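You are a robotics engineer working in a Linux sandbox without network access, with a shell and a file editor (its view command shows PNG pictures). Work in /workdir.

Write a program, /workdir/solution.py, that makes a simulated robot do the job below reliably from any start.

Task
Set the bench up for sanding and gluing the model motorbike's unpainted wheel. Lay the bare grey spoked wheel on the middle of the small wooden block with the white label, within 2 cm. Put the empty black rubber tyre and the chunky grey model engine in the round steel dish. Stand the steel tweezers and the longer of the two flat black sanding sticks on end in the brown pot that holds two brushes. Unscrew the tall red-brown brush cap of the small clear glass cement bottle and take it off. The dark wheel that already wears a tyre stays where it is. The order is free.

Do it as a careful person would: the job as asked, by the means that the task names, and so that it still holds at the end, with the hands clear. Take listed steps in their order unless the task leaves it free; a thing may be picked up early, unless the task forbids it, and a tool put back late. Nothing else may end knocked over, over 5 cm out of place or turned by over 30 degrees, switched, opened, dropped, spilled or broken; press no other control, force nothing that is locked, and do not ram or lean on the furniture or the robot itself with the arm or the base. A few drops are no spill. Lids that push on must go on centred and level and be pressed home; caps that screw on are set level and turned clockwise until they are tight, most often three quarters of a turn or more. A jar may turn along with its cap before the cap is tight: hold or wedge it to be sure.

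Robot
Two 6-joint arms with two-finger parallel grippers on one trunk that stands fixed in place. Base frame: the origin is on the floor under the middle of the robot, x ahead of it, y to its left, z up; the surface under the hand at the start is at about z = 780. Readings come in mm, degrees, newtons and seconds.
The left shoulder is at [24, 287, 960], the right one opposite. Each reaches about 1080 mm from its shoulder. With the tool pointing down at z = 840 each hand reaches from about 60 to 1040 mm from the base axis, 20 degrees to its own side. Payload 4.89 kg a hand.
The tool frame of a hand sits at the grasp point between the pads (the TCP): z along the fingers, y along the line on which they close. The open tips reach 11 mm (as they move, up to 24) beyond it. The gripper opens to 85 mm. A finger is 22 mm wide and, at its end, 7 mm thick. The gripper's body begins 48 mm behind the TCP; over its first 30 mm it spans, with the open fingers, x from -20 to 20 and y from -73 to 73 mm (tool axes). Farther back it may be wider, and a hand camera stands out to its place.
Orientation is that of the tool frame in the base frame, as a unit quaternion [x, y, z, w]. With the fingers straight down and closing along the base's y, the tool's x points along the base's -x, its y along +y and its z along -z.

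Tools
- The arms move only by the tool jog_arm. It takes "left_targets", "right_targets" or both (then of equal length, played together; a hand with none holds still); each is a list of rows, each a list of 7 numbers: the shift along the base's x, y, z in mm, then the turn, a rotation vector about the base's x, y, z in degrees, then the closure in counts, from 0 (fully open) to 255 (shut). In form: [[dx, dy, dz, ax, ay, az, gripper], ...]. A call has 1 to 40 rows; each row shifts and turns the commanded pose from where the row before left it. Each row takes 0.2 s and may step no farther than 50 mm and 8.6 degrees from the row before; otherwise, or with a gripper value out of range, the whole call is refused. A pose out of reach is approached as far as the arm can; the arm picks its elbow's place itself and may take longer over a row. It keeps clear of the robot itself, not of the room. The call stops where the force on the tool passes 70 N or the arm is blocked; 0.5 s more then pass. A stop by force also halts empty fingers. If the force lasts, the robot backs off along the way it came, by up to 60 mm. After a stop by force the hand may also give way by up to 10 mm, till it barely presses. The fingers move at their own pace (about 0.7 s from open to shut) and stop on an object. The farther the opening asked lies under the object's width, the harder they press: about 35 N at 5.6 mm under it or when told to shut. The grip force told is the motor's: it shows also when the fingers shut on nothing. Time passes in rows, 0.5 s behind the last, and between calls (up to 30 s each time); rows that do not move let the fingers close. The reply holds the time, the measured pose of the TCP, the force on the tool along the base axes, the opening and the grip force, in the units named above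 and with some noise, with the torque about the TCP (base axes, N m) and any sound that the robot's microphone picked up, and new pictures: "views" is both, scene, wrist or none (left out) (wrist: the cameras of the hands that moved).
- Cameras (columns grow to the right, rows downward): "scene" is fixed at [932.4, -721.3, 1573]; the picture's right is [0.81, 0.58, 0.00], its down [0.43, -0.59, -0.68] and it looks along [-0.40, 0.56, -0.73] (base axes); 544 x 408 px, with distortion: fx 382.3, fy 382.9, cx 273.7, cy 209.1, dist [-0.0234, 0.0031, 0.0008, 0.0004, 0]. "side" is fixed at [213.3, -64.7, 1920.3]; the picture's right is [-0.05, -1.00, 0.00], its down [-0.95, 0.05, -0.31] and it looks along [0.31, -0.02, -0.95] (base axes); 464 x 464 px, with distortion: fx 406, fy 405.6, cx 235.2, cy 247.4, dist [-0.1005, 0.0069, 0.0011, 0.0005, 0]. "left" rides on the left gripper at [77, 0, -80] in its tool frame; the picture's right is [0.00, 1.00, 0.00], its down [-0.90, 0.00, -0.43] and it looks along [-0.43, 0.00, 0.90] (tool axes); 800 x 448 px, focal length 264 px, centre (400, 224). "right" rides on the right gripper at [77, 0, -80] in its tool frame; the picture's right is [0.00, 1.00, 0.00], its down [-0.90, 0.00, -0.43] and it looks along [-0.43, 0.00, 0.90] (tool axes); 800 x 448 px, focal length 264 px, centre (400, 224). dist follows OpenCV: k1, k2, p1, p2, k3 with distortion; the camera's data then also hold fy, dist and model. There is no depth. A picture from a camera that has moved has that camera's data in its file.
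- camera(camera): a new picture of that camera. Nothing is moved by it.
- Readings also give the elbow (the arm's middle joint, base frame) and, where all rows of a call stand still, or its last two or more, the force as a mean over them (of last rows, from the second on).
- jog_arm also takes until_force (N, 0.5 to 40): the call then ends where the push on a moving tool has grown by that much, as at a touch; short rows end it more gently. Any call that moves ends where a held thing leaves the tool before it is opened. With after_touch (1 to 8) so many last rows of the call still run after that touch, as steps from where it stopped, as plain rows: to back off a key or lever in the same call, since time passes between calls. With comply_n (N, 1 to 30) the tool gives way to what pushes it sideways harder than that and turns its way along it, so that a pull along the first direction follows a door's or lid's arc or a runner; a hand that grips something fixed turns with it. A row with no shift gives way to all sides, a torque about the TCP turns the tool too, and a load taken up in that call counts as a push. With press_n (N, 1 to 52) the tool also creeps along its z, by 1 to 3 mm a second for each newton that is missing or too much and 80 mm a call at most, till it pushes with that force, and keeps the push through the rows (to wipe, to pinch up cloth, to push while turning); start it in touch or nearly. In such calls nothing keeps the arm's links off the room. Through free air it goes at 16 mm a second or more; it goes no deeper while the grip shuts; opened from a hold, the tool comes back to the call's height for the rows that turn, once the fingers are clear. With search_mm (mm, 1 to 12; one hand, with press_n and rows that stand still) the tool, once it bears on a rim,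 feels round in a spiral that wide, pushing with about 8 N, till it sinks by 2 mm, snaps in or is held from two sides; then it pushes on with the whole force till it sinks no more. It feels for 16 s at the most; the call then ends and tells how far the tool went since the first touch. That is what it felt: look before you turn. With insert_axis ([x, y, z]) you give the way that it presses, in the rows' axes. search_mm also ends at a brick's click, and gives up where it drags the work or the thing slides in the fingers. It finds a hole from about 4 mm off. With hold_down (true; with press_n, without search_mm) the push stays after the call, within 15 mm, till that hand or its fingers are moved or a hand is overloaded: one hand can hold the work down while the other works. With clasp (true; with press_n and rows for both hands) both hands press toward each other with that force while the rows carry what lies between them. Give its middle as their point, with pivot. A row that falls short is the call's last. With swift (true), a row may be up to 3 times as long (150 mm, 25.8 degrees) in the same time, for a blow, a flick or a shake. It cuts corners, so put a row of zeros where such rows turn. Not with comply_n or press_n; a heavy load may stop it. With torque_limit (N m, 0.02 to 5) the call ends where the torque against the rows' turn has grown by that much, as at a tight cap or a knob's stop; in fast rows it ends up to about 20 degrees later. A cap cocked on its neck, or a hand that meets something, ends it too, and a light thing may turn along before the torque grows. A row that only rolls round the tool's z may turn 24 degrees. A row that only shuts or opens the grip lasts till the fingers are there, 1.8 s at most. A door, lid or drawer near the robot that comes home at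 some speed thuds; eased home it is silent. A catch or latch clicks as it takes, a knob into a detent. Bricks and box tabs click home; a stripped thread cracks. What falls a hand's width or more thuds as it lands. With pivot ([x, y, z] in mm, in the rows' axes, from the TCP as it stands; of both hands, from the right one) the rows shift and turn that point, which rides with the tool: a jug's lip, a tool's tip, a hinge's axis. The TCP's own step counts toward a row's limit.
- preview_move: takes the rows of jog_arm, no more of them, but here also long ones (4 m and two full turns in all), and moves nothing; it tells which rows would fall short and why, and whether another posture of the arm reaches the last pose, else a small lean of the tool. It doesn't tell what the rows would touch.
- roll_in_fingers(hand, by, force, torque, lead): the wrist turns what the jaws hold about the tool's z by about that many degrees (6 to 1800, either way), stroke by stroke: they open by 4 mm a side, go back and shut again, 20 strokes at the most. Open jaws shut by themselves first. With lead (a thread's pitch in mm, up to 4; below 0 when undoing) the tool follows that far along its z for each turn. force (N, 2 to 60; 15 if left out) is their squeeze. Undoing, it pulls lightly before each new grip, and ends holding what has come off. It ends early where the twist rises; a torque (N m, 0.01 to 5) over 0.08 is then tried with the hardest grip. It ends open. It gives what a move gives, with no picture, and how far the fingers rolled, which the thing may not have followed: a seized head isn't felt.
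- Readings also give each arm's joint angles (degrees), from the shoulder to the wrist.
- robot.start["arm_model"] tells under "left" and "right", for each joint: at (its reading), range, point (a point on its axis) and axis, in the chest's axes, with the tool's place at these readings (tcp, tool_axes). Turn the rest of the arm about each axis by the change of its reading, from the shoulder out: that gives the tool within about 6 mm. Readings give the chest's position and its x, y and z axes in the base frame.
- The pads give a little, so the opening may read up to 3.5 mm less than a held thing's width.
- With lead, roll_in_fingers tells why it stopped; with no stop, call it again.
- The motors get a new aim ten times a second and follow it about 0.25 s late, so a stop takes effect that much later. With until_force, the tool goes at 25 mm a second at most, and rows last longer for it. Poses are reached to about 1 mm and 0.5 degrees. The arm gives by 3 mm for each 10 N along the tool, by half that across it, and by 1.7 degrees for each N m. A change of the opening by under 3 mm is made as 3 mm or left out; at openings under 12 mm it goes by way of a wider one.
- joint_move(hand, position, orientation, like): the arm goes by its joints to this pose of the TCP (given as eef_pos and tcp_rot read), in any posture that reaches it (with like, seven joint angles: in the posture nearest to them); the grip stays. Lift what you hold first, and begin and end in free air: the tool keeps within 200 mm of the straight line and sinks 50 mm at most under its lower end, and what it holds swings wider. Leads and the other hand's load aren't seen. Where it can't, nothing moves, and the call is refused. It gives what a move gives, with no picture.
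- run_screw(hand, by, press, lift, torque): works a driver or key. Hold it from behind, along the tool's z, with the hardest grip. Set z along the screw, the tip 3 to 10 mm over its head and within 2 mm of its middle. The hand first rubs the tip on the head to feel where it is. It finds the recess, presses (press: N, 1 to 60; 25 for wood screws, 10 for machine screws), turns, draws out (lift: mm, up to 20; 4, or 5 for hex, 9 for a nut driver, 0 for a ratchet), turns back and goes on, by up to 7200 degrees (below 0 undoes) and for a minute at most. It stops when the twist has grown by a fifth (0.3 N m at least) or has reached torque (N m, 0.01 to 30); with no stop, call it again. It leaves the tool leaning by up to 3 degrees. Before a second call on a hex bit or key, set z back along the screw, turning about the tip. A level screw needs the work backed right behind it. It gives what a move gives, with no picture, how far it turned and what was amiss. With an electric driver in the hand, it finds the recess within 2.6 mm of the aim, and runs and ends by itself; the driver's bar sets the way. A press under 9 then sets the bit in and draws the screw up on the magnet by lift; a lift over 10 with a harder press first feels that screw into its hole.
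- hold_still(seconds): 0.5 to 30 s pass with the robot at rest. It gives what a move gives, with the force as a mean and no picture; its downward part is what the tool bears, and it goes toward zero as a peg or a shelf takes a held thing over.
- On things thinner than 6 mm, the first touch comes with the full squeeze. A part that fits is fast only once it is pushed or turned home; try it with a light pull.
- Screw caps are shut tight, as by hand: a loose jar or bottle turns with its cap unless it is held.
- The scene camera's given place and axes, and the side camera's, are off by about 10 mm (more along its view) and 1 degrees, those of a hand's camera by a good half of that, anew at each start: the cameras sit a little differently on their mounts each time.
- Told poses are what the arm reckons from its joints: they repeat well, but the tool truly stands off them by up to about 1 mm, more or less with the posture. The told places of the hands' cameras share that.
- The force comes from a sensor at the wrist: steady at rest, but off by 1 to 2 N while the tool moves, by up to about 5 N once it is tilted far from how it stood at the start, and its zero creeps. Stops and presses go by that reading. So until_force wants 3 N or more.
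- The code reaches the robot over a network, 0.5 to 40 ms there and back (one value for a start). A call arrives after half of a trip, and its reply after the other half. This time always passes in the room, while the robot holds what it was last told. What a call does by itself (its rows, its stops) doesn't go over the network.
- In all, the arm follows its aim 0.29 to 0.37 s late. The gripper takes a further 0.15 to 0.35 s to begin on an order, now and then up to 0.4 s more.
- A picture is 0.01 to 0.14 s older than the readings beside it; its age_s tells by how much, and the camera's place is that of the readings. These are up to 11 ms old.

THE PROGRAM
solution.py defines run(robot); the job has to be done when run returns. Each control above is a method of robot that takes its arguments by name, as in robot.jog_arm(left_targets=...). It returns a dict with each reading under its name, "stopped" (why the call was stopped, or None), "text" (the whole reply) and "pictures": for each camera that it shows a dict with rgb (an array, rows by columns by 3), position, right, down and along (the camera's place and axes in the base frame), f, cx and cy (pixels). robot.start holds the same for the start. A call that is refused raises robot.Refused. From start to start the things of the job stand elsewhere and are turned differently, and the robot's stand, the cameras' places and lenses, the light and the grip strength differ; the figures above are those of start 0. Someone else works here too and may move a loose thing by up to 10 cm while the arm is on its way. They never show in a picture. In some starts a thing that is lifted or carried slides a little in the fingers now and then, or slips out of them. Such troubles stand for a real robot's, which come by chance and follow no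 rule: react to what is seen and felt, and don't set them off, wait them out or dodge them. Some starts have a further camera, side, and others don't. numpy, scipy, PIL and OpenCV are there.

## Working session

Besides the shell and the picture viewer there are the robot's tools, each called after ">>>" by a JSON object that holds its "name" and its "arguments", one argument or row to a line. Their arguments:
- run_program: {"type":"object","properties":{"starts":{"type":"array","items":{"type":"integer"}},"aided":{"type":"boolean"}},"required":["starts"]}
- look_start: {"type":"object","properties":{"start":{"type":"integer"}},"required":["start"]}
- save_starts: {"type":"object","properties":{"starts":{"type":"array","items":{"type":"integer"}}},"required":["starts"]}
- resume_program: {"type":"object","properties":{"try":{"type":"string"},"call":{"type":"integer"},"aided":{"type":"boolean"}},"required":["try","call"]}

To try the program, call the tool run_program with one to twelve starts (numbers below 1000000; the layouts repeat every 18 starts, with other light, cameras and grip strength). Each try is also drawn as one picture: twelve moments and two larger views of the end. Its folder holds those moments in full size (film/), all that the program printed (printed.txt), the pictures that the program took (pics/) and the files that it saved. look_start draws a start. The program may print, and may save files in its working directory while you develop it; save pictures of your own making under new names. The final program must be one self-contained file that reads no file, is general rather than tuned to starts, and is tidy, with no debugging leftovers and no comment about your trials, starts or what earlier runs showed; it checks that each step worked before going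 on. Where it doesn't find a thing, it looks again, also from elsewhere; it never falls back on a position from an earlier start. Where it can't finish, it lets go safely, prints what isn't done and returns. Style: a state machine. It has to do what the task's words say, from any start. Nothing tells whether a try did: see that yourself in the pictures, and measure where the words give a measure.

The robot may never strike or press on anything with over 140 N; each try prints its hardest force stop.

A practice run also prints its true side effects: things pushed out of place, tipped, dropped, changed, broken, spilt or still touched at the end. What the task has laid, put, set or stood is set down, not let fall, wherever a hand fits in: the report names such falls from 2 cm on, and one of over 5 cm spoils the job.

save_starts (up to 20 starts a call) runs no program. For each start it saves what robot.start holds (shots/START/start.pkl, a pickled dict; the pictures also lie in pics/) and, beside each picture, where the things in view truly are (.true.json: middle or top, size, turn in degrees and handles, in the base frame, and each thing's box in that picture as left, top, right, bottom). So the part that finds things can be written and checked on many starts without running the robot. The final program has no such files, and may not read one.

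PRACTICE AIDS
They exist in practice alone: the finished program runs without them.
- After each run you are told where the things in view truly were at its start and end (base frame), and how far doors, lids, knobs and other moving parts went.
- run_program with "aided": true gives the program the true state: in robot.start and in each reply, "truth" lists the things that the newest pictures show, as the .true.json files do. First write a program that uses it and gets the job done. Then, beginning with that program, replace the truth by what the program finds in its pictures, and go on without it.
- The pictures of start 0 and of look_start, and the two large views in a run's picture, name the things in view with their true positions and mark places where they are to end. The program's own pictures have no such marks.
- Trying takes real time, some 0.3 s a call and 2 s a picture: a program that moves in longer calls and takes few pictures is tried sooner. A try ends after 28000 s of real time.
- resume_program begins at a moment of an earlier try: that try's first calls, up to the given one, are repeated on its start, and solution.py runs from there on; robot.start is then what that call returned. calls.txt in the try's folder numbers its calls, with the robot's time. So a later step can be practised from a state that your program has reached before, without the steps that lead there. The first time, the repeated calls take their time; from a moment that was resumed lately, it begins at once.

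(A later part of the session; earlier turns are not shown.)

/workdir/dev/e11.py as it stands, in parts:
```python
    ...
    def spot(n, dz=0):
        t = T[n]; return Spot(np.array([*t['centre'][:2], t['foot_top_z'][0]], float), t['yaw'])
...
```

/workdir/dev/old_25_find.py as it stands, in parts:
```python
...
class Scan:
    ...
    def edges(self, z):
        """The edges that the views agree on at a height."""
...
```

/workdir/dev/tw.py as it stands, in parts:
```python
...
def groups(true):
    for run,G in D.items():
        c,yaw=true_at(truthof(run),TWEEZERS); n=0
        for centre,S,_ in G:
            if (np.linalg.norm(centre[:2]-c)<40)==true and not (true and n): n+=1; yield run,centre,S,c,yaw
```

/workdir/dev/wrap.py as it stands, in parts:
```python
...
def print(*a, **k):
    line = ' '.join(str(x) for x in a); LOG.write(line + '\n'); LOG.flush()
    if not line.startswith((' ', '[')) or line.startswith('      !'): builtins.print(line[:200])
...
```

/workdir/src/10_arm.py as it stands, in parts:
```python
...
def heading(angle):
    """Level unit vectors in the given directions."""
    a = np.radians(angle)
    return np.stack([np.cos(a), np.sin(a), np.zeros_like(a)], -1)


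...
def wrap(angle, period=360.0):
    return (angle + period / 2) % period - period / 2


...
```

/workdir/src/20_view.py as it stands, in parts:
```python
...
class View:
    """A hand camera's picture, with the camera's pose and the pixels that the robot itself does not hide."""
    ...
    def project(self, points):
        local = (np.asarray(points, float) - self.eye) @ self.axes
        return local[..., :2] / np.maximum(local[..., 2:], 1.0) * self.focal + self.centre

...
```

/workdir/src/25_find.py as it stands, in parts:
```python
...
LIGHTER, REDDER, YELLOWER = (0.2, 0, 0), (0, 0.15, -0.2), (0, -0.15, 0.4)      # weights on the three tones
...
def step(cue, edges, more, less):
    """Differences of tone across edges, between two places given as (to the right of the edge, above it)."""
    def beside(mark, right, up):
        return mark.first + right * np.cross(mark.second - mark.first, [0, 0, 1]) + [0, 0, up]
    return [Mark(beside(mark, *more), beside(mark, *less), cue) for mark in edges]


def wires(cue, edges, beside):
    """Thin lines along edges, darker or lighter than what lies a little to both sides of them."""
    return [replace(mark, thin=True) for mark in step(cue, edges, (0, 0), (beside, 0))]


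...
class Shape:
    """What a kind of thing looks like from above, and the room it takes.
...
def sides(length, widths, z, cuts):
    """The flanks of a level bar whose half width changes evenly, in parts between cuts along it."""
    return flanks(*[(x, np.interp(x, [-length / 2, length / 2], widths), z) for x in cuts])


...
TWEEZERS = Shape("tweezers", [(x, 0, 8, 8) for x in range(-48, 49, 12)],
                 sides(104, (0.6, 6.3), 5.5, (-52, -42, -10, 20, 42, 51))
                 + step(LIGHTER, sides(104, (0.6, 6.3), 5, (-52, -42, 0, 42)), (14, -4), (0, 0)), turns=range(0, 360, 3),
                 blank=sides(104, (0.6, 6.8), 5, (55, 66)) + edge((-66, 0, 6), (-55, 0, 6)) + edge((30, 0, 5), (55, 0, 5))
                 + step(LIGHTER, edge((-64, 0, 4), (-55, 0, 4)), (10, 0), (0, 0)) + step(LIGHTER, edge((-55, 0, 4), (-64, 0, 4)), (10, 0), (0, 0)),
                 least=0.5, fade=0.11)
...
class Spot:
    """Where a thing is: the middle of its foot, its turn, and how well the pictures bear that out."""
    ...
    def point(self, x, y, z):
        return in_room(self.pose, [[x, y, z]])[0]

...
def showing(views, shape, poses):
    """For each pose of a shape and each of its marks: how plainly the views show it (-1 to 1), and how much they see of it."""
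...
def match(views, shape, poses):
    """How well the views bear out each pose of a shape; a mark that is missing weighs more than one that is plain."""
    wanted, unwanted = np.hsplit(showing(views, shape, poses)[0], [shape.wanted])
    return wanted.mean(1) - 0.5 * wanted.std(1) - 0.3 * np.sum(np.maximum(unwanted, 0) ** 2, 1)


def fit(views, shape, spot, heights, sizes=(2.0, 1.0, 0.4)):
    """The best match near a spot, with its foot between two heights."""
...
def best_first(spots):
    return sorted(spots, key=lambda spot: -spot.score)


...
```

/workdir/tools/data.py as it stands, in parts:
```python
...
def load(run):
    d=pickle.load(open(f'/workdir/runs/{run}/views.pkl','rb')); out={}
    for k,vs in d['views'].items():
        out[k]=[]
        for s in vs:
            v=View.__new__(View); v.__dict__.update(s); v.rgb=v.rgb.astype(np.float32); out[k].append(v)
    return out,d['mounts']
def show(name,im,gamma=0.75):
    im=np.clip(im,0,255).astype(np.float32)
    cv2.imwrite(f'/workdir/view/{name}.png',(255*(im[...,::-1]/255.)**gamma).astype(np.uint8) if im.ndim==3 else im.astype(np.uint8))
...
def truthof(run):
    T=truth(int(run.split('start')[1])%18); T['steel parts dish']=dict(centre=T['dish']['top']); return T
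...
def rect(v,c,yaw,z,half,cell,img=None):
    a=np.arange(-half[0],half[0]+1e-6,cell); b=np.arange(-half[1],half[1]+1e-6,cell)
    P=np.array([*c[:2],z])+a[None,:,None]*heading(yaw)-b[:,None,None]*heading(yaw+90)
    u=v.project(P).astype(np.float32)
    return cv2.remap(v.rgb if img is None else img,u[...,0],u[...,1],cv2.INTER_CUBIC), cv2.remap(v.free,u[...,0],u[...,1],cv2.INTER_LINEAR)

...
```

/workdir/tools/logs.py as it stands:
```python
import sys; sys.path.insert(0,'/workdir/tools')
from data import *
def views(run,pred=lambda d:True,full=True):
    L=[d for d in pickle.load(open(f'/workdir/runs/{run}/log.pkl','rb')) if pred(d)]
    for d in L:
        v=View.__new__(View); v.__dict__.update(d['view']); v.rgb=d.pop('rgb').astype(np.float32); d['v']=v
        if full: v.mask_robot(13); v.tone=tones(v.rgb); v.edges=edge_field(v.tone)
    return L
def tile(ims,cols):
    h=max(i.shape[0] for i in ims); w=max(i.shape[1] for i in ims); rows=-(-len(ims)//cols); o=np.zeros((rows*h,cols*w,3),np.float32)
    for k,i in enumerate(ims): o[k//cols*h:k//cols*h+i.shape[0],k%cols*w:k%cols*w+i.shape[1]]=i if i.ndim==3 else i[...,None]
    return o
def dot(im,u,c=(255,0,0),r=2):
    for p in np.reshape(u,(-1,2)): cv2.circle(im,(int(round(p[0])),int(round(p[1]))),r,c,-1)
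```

```bash
cd /workdir/dev && pkill -f t_tw6; free -m; cat /sys/fs/cgroup/memory.max 2>/dev/null; cat > mk_tw3.py <<'EOF'
"""Cropped views around each true and false candidate."""
from tw import *
def crop(s,at):
    v=mk(s); u=v.project(np.array([[at[0]+a,at[1]+b,787] for a in (-80,80) for b in (-80,80)]))
    lo=np.clip(u.min(0),0,[790,438]).astype(int); hi=np.clip(u.max(0),lo+8,[800,448]).astype(int); w=np.s_[lo[1]:hi[1],lo[0]:hi[0]]
    return dict(eye=v.eye,axes=v.axes,focal=v.focal,centre=v.centre-lo,tone=v.tone[w].astype(np.float16),edges=v.edges[w].astype(np.float16),free=v.free[w].astype(np.uint8),rgb=v.rgb[w].copy())
P=[(run,[crop(s,c) for s in S],c,yaw,truthof(run)['steel tweezers']['centre'][2]-4.5) for run,_,S,c,yaw in groups(True)]
N=pickle.load(open('/tmp/tw_false.pkl','rb')); N=sorted(N,key=lambda n:-n[3][0][1])[:60]
N=[(run,[crop(s,F[0][0]) for s in S],F[0][0]) for run,_,S,F in N]
pickle.dump((P,N),open('/tmp/tw_crop.pkl','wb'))
EOF
python3 mk_tw3.py; ls -la /tmp/tw_crop.pkl; cat > t_tw6.py <<'EOF'
import sys,os; os.environ['OMP_NUM_THREADS']=os.environ['OPENBLAS_NUM_THREADS']='1'; sys.path.insert(0,'/workdir/tools')
from replay import *
import multiprocessing as mp
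cv2.setNumThreads(1)
np.set_printoptions(precision=2,linewidth=250)
def mk(s):
    v=View.__new__(View); v.__dict__.update(s)
    for k in ('tone','edges','free'): setattr(v,k,s[k].astype(np.float32))
    return v
P,N=pickle.load(open('/tmp/tw_crop.pkl','rb'))
def thorough(S,sh,spot):
    V=[mk(s) for s in S]; best=[]
    for flip in (0,180):
        tries=np.array([[*spot.point(x,y,z),spot.turn+t+flip] for x,y,z,t in itertools.product((-3,3),np.arange(-4.5,5,1.5),(-3,0,3),np.arange(-4.5,5,1.5))]); tries[:,2]=np.clip(tries[:,2],778,786)
        for k in np.argsort(-match(V,sh,tries))[:1]: best.append(fit(V,sh,Spot(tries[k,:3],tries[k,3]),(778,786),(1.0,0.4)))
    f=best_first(best)[0]; return f,showing(V,sh,f.pose)[0][0]
def model(z=5.5,line=(),gain=0.4,d=2.5,zl=4.5,w=6.0,cuts=(-52,-42,-10,20,42,51),steps=(-52,-42,0,42),extra=(),blank=()):
    return Shape("tweezers",TWEEZERS.body,sides(104,(0.6,6.3),z,cuts)+(step(LIGHTER,sides(104,(0.6,6.3),5,steps),(14,-4),(0,0)) if steps else []),turns=TWEEZERS.turns,
      detail=(wires((gain,0,0),sides(104,(0.4,w),zl,line),d) if line else [])+list(extra),blank=list(TWEEZERS.blank)+list(blank))
def ev(name):
    sh=eval(name); tr=[]; er=[]; M=[]
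    for run,V,c,yaw,z in P:
        f,m=thorough(V,sh,Spot(np.r_[c,782],yaw)); tr.append(f.score); er.append([*((f.at[:2]-c)@np.array([heading(yaw)[:2],heading(yaw+90)[:2]]).T),f.at[2]-z,wrap(f.turn-yaw)]); M.append(m)
    fa,FM=zip(*[thorough(V,sh,Spot(p[:3],p[3])) for run,V,p in N]); fs=np.array([f.score for f in fa]); tr=np.array(tr); er=np.array(er); o=np.argsort(tr)
    return f"{name}\n true mean {tr.mean():.2f} low {[(P[k][0][9:],round(float(tr[k]),2)) for k in o[:6]]}\n false mean {fs.mean():.2f} top {[(int(k),round(float(fs[k]),2)) for k in np.argsort(-fs)[:5]]} GAP {tr.min()-fs.max():.2f} {np.sort(tr)[:5].mean()-np.sort(fs)[-5:].mean():.2f} err mean {er[:,:3].mean(0)} sd {er[:,:3].std(0)} flips {(abs(er[:,3])>20).sum()}"+(f"\n T {np.mean(M,0)}\n F {np.mean(FM,0)}" if os.environ.get('M') else '')
if __name__=='__main__':
  with mp.Pool(2) as p:
    for r in p.imap(ev,sys.argv[1:]): print(r,flush=True)
EOF
time M=1 timeout 200 python3 t_tw6.py "model()" "model(line=(30,40,50),gain=0.8)"
```

```text
               total        used        free      shared  buff/cache   available
Mem:            3984        3874         206          13          56         110
Swap:              0           0           0
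-rw-r--r-- 1 agent agent 344620824 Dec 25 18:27 /tmp/tw_crop.pkl
model()
 true mean 0.67 low [('152', 0.51), ('134', 0.52), ('136', 0.53), ('118', 0.53), ('113', 0.54), ('125', 0.55)]
 false mean 0.44 top [(0, 0.52), (2, 0.51), (1, 0.51), (3, 0.5), (4, 0.5)] GAP -0.01 0.02 err mean [-0.19 -1.26 -1.35] sd [2.33 1.33 2.27] flips 1
 T [ 0.66  0.6   0.73  0.67  0.79  0.7   0.81  0.75  0.75  0.7   0.85  0.9   0.87  0.92  0.93  0.9   0.02  0.01 -0.02  0.14  0.01 -0.02]
 F [ 0.65  0.57  0.63  0.6   0.71  0.36  0.76  0.38  0.61  0.37  0.68  0.77  0.65  0.74  0.78  0.47  0.01  0.1   0.    0.19 -0.38  0.07]
model(line=(30,40,50),gain=0.8)
 true mean 0.62 low [('113', 0.4), ('152', 0.45), ('118', 0.47), ('134', 0.48), ('131', 0.49), ('136', 0.5)]
 false mean 0.31 top [(37, 0.45), (53, 0.45), (27, 0.44), (52, 0.42), (36, 0.42)] GAP -0.05 0.02 err mean [ 0.04 -1.04 -1.  ] sd [2.81 1.79 1.85] flips 0
 T [ 0.62  0.57  0.71  0.64  0.76  0.66  0.7   0.68  0.61  0.6   0.84  0.9   0.87  0.92  0.96  0.91  0.65  0.69  0.73  0.8   0.01  0.03 -0.04  0.11  0.01 -0.03]
 F [ 0.59  0.52  0.6   0.57  0.68  0.33  0.69  0.29  0.46  0.19  0.64  0.76  0.68  0.72  0.86  0.36  0.61  0.02  0.55  0.26  0.03  0.07 -0.    0.2  -0.36  0.02]
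real	0m51.492s
user	1m23.421s
sys	0m6.653s
```

```bash
cd /workdir/dev && ps aux --sort=-rss | head -5 | cut -c1-160; free -m; cat > v_tw7.py <<'EOF'
from t_tw6 import *
sh=eval(sys.argv[1]); ims=[]
for a in sys.argv[2:]:
    if a[0]=='n': run,S,p=N[int(a[1:])]; spot=Spot(p[:3],p[3])
    else: run,S,c,yaw,z=next(p for p in P if p[0].endswith(a)); spot=Spot(np.r_[c,782],yaw)
    f,m=thorough(S,sh,spot); R=[]; print(a,round(f.score,2),f.pose,m)
    for s in S: v=mk(s); v.rgb=v.rgb.astype(np.float32); R.append(rect(v,f.at,f.turn,f.at[2]+4.5,(66,16),0.2))
    im=sum(r[0]*r[1][...,None] for r in R)/(sum(r[1] for r in R)[...,None]+1e-6); cv2.putText(im,f"{a} {f.score:.2f}",(2,12),0,0.45,(255,0,0))
    for x,y in ((-52,0),(30,5),(30,-5),(50,6),(50,-6)): dot(im,[((x+66)/0.2,(16-y)/0.2)],(255,0,0),1)
    ims.append(im)
show('a',tile(ims,2),0.7)
EOF
python3 v_tw7.py "model(line=(30,40,50),gain=0.8)" n37 n53 n27 n52 n36 n1 113 152 118 134 131 125
```

```text
USER       PID %CPU %MEM    VSZ   RSS TTY      STAT START   TIME COMMAND
root         1  0.6  0.3  67636 14608 ?        S<Ll 04:24   5:53 /process_api --firecracker-init --addr 0.0.0.0:2024 --max-ws-buffer-size 32768 --block-local-co
agent     6835 50.0  0.1   7112  4208 ?        R    18:28   0:00 ps aux --sort=-rss
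agent      444  0.0  0.0   6004  3516 ?        Ss   04:24   0:07 bash /dev/fd/3
               total        used        free      shared  buff/cache   available
Mem:            3984         347        2724          13        1140        3637
Swap:              0           0           0
n37 0.45 [898.93 157.33 782.    99.22] [ 0.8   0.75  0.34  0.17  0.4   0.33  0.54  0.45  0.9   0.73  0.56  0.95  0.71  0.18  0.65  0.53  0.9   0.69  0.91  0.59 -0.16  0.2   0.03  0.28 -0.9  -0.62]
n53 0.45 [850.47   6.51 779.    99.  ] [ 0.87  0.74  0.28  0.16  0.33  0.26  0.49  0.46  0.83  0.76  0.81  0.94  0.53  0.16  0.65  0.5   0.66  0.74  0.77  0.88 -0.04  0.17  0.03  0.19 -0.88 -0.61]
n27 0.44 [836.31 211.4  778.   -89.94] [ 0.92  0.81  0.83  0.92  0.95  0.07  0.98  0.12  0.7   0.37  0.43  0.72  0.28  0.64  0.93  0.15  0.95 -0.02  0.95  0.58  0.    0.06  0.04  0.16 -0.31  0.05]
n52 0.42 [835.21 110.78 778.   -90.1 ] [ 0.88  0.85  0.54  0.9   0.86  0.04  0.95  0.05  0.75  0.37  0.84  0.76  0.16  0.58  0.87  0.    0.97  0.05  0.95  0.59 -0.02  0.04  0.02  0.07 -0.23  0.06]
n36 0.42 [836.44 211.38 778.   -90.1 ] [ 0.88  0.75  0.68  0.86  0.92  0.02  0.97  0.05  0.74  0.33  0.82  0.58  0.24  0.54  0.92  0.    0.97  0.02  0.97  0.6   0.01  0.06  0.01  0.1  -0.19  0.04]
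n1 0.25 [1041.29 -369.66  780.1  -141.48] [ 0.45  0.36  0.62  0.58  0.71  0.32  0.71  0.11  0.77 -0.    0.76  0.79  0.97  0.92  0.97  0.84  0.91 -0.44  0.26 -0.34 -0.1  -0.16  0.13  0.26 -0.92  0.34]
113 0.4 [ 723.89  -10.78  782.6  -154.2 ] [ 0.45  0.36  0.84  0.48  0.76  0.51  0.45  0.71  0.51  0.34  0.97  0.97  0.85  0.94  0.96  0.65  0.26  0.63 -0.07  0.11  0.13 -0.03 -0.05  0.33  0.05 -0.15]
152 0.45 [798.44 -94.39 782.    50.  ] [ 0.14  0.25  0.37  0.6   0.26  0.81  0.22  0.49  0.49  0.42  0.83  0.97  0.74  0.97  0.97  0.97  0.2   0.96  0.67  0.78 -0.11 -0.02 -0.02  0.15 -0.05  0.09]
118 0.47 [555.9  -58.53 780.5  110.5 ] [ 0.62  0.27  0.71  0.23  0.79  0.32  0.85  0.6   0.67  0.66  0.71  0.96  0.88  0.89  0.96  0.89  0.34  0.47  0.91  0.82  0.04 -0.02  0.2   0.05 -0.71  0.53]
134 0.48 [798.57 -95.8  781.1   50.  ] [ 0.13  0.16  0.45  0.5   0.3   0.72  0.27  0.45  0.61  0.44  0.9   0.97  0.7   0.97  0.97  0.97  0.54  0.97  0.91  0.97 -0.05 -0.07 -0.02  0.14 -0.04  0.18]
131 0.49 [ 721.44  -10.27  784.1  -154.2 ] [ 0.16  0.46  0.66  0.73  0.89  0.75  0.78  0.78  0.62  0.59  0.96  0.97  0.74  0.96  0.97  0.65  0.85  0.61 -0.14  0.45  0.24 -0.01 -0.    0.31  0.01 -0.29]
125 0.57 [709.54 -75.98 781.4   74.88] [0.63 0.46 0.9  0.55 0.44 0.52 0.37 0.74 0.42 0.75 0.56 0.65 0.75 0.68 0.9  0.9  0.82 0.72 0.82 0.77 0.07 0.09 0.03 0.   0.21 0.04]
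```

View /workdir/view/a.png

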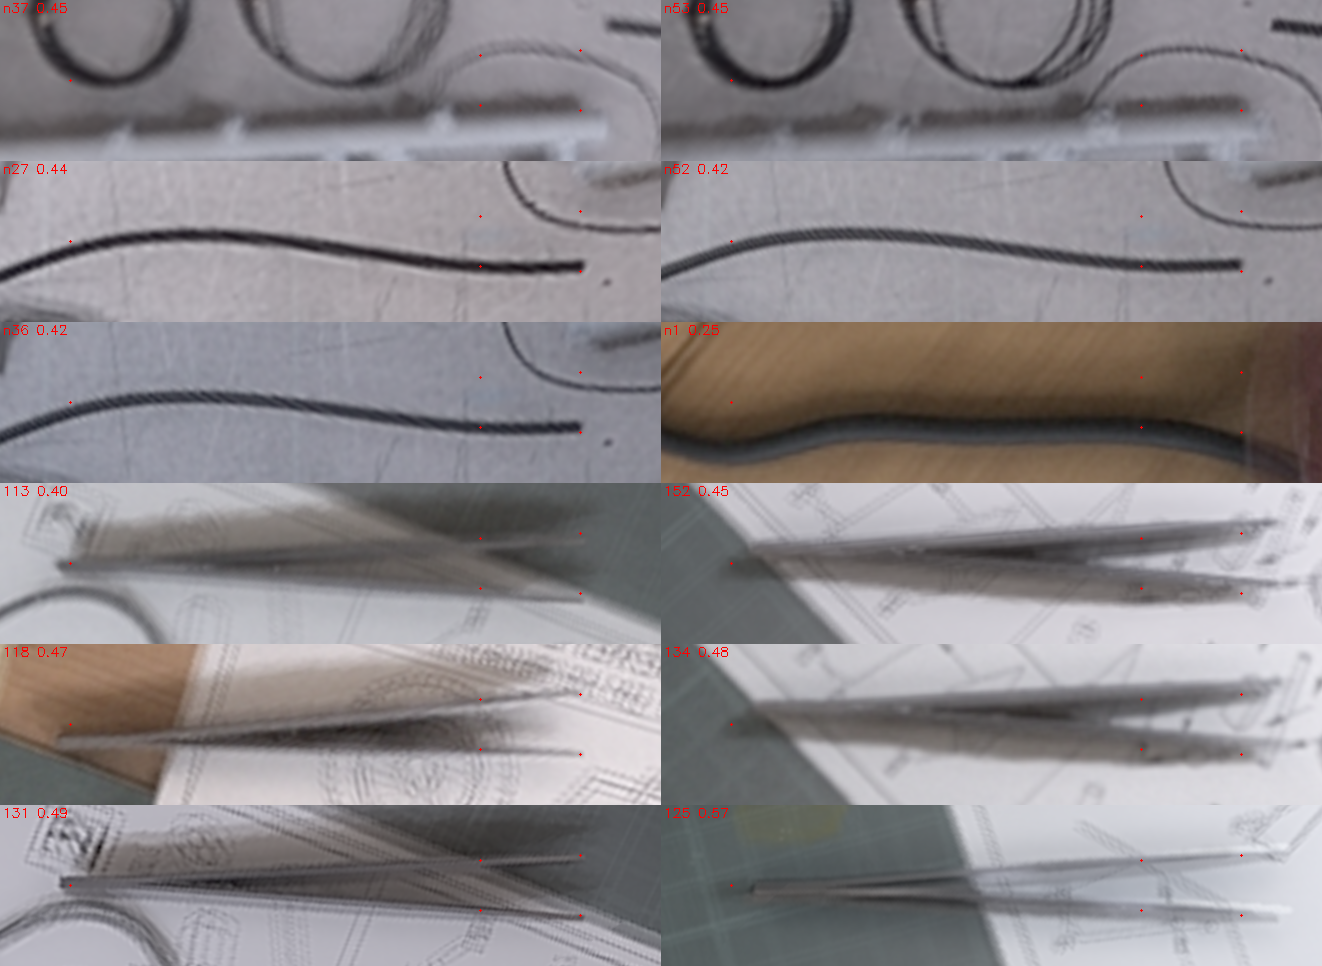

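```bash
cd /workdir; ls; wc -l src/*.py; cat build.sh; cat src/00_head.py src/10_arm.py
```

```text
__pycache__
build.sh
dev
old
pics
runs
shots
solution.py
src
start0
tools
view
   20 src/00_head.py
  143 src/10_arm.py
  212 src/20_view.py
  314 src/25_find.py
  206 src/30_rig.py
  259 src/40_bench.py
  278 src/50_cargo.py
   59 src/55_cap.py
  399 src/60_job.py
 1890 total
#!/bin/bash
cd /workdir; if [ "$1" = dev ]; then cat src/*.py dev/wrap.py > solution.py; else cat src/*.py > solution.py; fi; python3 -m py_compile solution.py && wc -l solution.py
"""Sets a model maker's bench up for sanding and gluing a wheel.

Lengths are in mm, angles in degrees, places in the robot's base frame.
A hand pose is (x, y, z, yaw, tilt), with the jaws always closing level. At yaw 0 and tilt 0 the
fingers point down and the camera is on the robot's side; a positive tilt leans the fingertips
away from the camera's side, towards the direction of yaw.
"""
import itertools
from contextlib import suppress
from dataclasses import dataclass, replace
from functools import cached_property

import cv2
import numpy as np
from scipy import fft, ndimage
from scipy.optimize import least_squares
from scipy.spatial.transform import Rotation

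BENCH = 780.0           # the wooden top
MAT = BENCH + 3.0       # the cutting mat and the sheet on it


# ---------------------------------------------------------------------------- geometry and arms

CAMERA_IN_TOOL = np.array([77.0, 0.0, -80.0])
FULL_OPEN = 85.0
NO_LOAD = np.zeros((0, 4))


def heading(angle):
    """Level unit vectors in the given directions."""
    a = np.radians(angle)
    return np.stack([np.cos(a), np.sin(a), np.zeros_like(a)], -1)


def bearing(vector):
    return float(np.degrees(np.arctan2(vector[1], vector[0])))


def wrap(angle, period=360.0):
    return (angle + period / 2) % period - period / 2


def tool_axes(poses):
    """Rotation matrices (columns: the tool's x, y, z) of hand poses."""
    poses = np.asarray(poses, float)
    ahead, tilt = heading(poses[..., 3]), np.radians(poses[..., 4])[..., None]
    up = np.array([0.0, 0.0, 1.0])
    return np.stack([-ahead * np.cos(tilt) - up * np.sin(tilt), heading(poses[..., 3] + 90),
                     ahead * np.sin(tilt) - up * np.cos(tilt)], -1)


def pose_with(point, in_tool, yaw, tilt):
    """The hand pose that brings a point given in the tool frame to a place in the room."""
    axes = tool_axes([0, 0, 0, yaw, tilt])
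    return np.array([*(np.asarray(point, float) - axes @ np.asarray(in_tool, float)), yaw, tilt])


def raised(pose, by):
    return np.asarray(pose, float) + [0, 0, by, 0, 0]


def drawn_back(pose, by):
    """A pose moved back along its fingers."""
    return pose - np.r_[by * tool_axes(pose)[:, 2], 0, 0]


def between(start, goal, step=45.0, turn=8.0):
    """Poses from start (left out) to goal, one for each row of a move."""
    change = np.asarray(goal, float) - start
    count = int(np.ceil(max(np.linalg.norm(change[:3]) / step, np.hypot(*change[3:]) / turn, 1)))
    return start + change * (np.arange(1, count + 1) / count)[:, None]


def tip_reach(opening):
    """How far the fingertips stand beyond the TCP; the linkage swings them out as they shut."""
    return 57.0 * np.sqrt(1 - (opening / 114.0 - 0.087) ** 2) - 32.5


def hand_balls(opening):
    """The hand as balls (x, y, z, radius) in the tool frame; the first four are the fingers."""
    half, tip = opening / 2, tip_reach(opening)
    pairs = [(half + 6, tip - 11, 13), (half + 6, tip - 28, 13), (half + 13, tip - 52, 22), (52, -72, 23), (15, -72, 27)]
    balls = [(0, side * y, z, r) for y, z, r in pairs for side in (-1, 1)]
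    return np.array(balls + [(0, 0, -130, 42), (0, 0, -185, 42), (0, 0, -242, 58), (-41, 0, -97, 23), (82, 0, -98, 21)], float)


class Arm:
    """One arm: its closed-form kinematics, and the pose and opening it was last told."""

    def __init__(self, name, start):
        self.name = name
        self.inward = 1.0 if name == "right" else -1.0
        model = start["arm_model"][name]
        point = np.array(model["point"]) + start["chest position"]
        hinge = np.array(model["axis"][1])
        self.limits = np.array(model["range"])
        self.base = point[0]
        self.upper = np.linalg.norm(np.cross(point[3] - point[1], hinge))
        self.fore = np.linalg.norm(np.cross(point[4] - point[3], hinge))
        self.offset = abs((point[5] - point[0]) @ hinge)
        self.link = np.linalg.norm(np.cross(point[6] - point[5], model["axis"][6]))
        self.hand = abs((np.array(model["tcp"]) + start["chest position"] - point[5]) @ model["axis"][6])
        self.rest = np.array([330.0, -690.0 * self.inward, 1060.0, -20.0 * self.inward, 0.0])
        self.opening = FULL_OPEN
        self.load = NO_LOAD     # what the hand holds, as balls in the tool frame
        self.adopt(start)

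    def measured(self, reply):
        """The pose that the readings tell, with the yaw unwrapped as the wrist's joint has it."""
        axes = Rotation.from_quat(reply[self.name + "_tcp_rot"]).as_matrix()
        joints = reply[self.name + "_joint angles"]
        near = self.inward * (joints[0] - joints[6])
        yaw = near + wrap(bearing(axes[:, 1]) - 90 - near)
        tilt = np.degrees(np.arctan2(axes[:, 2] @ heading(yaw), -axes[2, 2]))
        return np.array([*reply[self.name + "_eef_pos"], yaw, tilt])

    def adopt(self, reply):
        """Takes the measured pose for the commanded one, as after a stop."""
        self.pose = self.measured(reply)
        self.axes = Rotation.from_quat(reply[self.name + "_tcp_rot"]).as_matrix()

    def posture(self, poses, opening=None):
        """For each pose: degrees to the nearest joint limit (negative out of reach) and the arm's balls."""
        poses = np.atleast_2d(poses)
        axes = tool_axes(poses)
        tool_x, tool_z = axes[:, :, 0], axes[:, :, 2]
        wrist = poses[:, :3] - self.hand * tool_z
        out = wrist[:, :2] - self.base[:2]
        radius = np.maximum(np.linalg.norm(out, axis=1), self.offset + 1e-6)
        pan = np.degrees(np.arctan2(out[:, 1], out[:, 0]) - self.inward * np.arcsin(self.offset / radius))
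        ahead, across = heading(pan), heading(pan + 90)
        link = np.cross(tool_z, across)
        link /= np.linalg.norm(link, axis=1, keepdims=True)
        inward = self.inward * across
        fore_end = wrist - self.link * link - self.offset * inward
        far, high = np.sum((fore_end - self.base) * ahead, 1), fore_end[:, 2] - self.base[2]
        cosine = (far ** 2 + high ** 2 - self.upper ** 2 - self.fore ** 2) / (2 * self.upper * self.fore)
        elbow = np.arccos(np.clip(cosine, -1, 1))
        shoulder = np.arctan2(far, high) - np.arctan2(self.fore * np.sin(elbow), self.upper + self.fore * np.cos(elbow))
        pitch = np.arctan2(-link[:, 2], np.sum(link * ahead, 1))
        roll = np.degrees(np.arctan2(np.sum(np.cross(link, tool_x) * tool_z, 1), -np.sum(link * tool_x, 1)))
        roll = poses[:, 3] - pan + wrap(roll - poses[:, 3] + pan)
        joints = np.column_stack([self.inward * pan, *np.degrees([shoulder, elbow, shoulder + elbow - pitch]), roll])
        limits = self.limits[[0, 1, 3, 4, 6]] + [[0, 0], [0, 0], [8, 0], [0, 0], [0, 0]]
        slack = np.minimum(joints - limits[:, 0], limits[:, 1] - joints).min(1)
        bend = np.degrees(np.arccos(np.abs(np.sum(tool_z * across, 1))))
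        slack = np.min([slack, (radius - self.offset - 50) / 2, bend - 15], 0)

        elbow_at = self.base + self.upper * (ahead * np.sin(shoulder)[:, None] + [0, 0, 1] * np.cos(shoulder)[:, None])
        links = [(wrist - self.link * link, 48), (wrist - self.link * link / 2, 45), (fore_end + 65 * inward, 45),
                 (fore_end - 8 * inward, 50), (elbow_at, 65), (elbow_at + 138 * inward, 70)]
        links += [(elbow_at + (fore_end - elbow_at) * k, 47) for k in np.linspace(0.17, 0.85, 5)]
        links += [(self.base + (elbow_at - self.base) * k + 138 * inward, 62 if k else 66) for k in np.linspace(0, 0.8, 5)]
        local = np.vstack([hand_balls(self.opening if opening is None else opening), self.load])
        hand = poses[:, None, :3] + np.einsum("nij,kj->nki", axes, local[:, :3])
        centres = np.concatenate([hand, np.stack([c for c, _ in links], 1)], 1)
        return slack, centres, np.r_[local[:, 3], [r for _, r in links]]

    def yaws(self, yaw, near):
        """The unwrapped values of a yaw that the wrist may reach at a place."""
        out = bearing(np.asarray(near)[:2] - self.base[:2])
        return [y for y in out + wrap(yaw - out) + np.array([-360, 0, 360]) if abs(y - out) < 230]
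```

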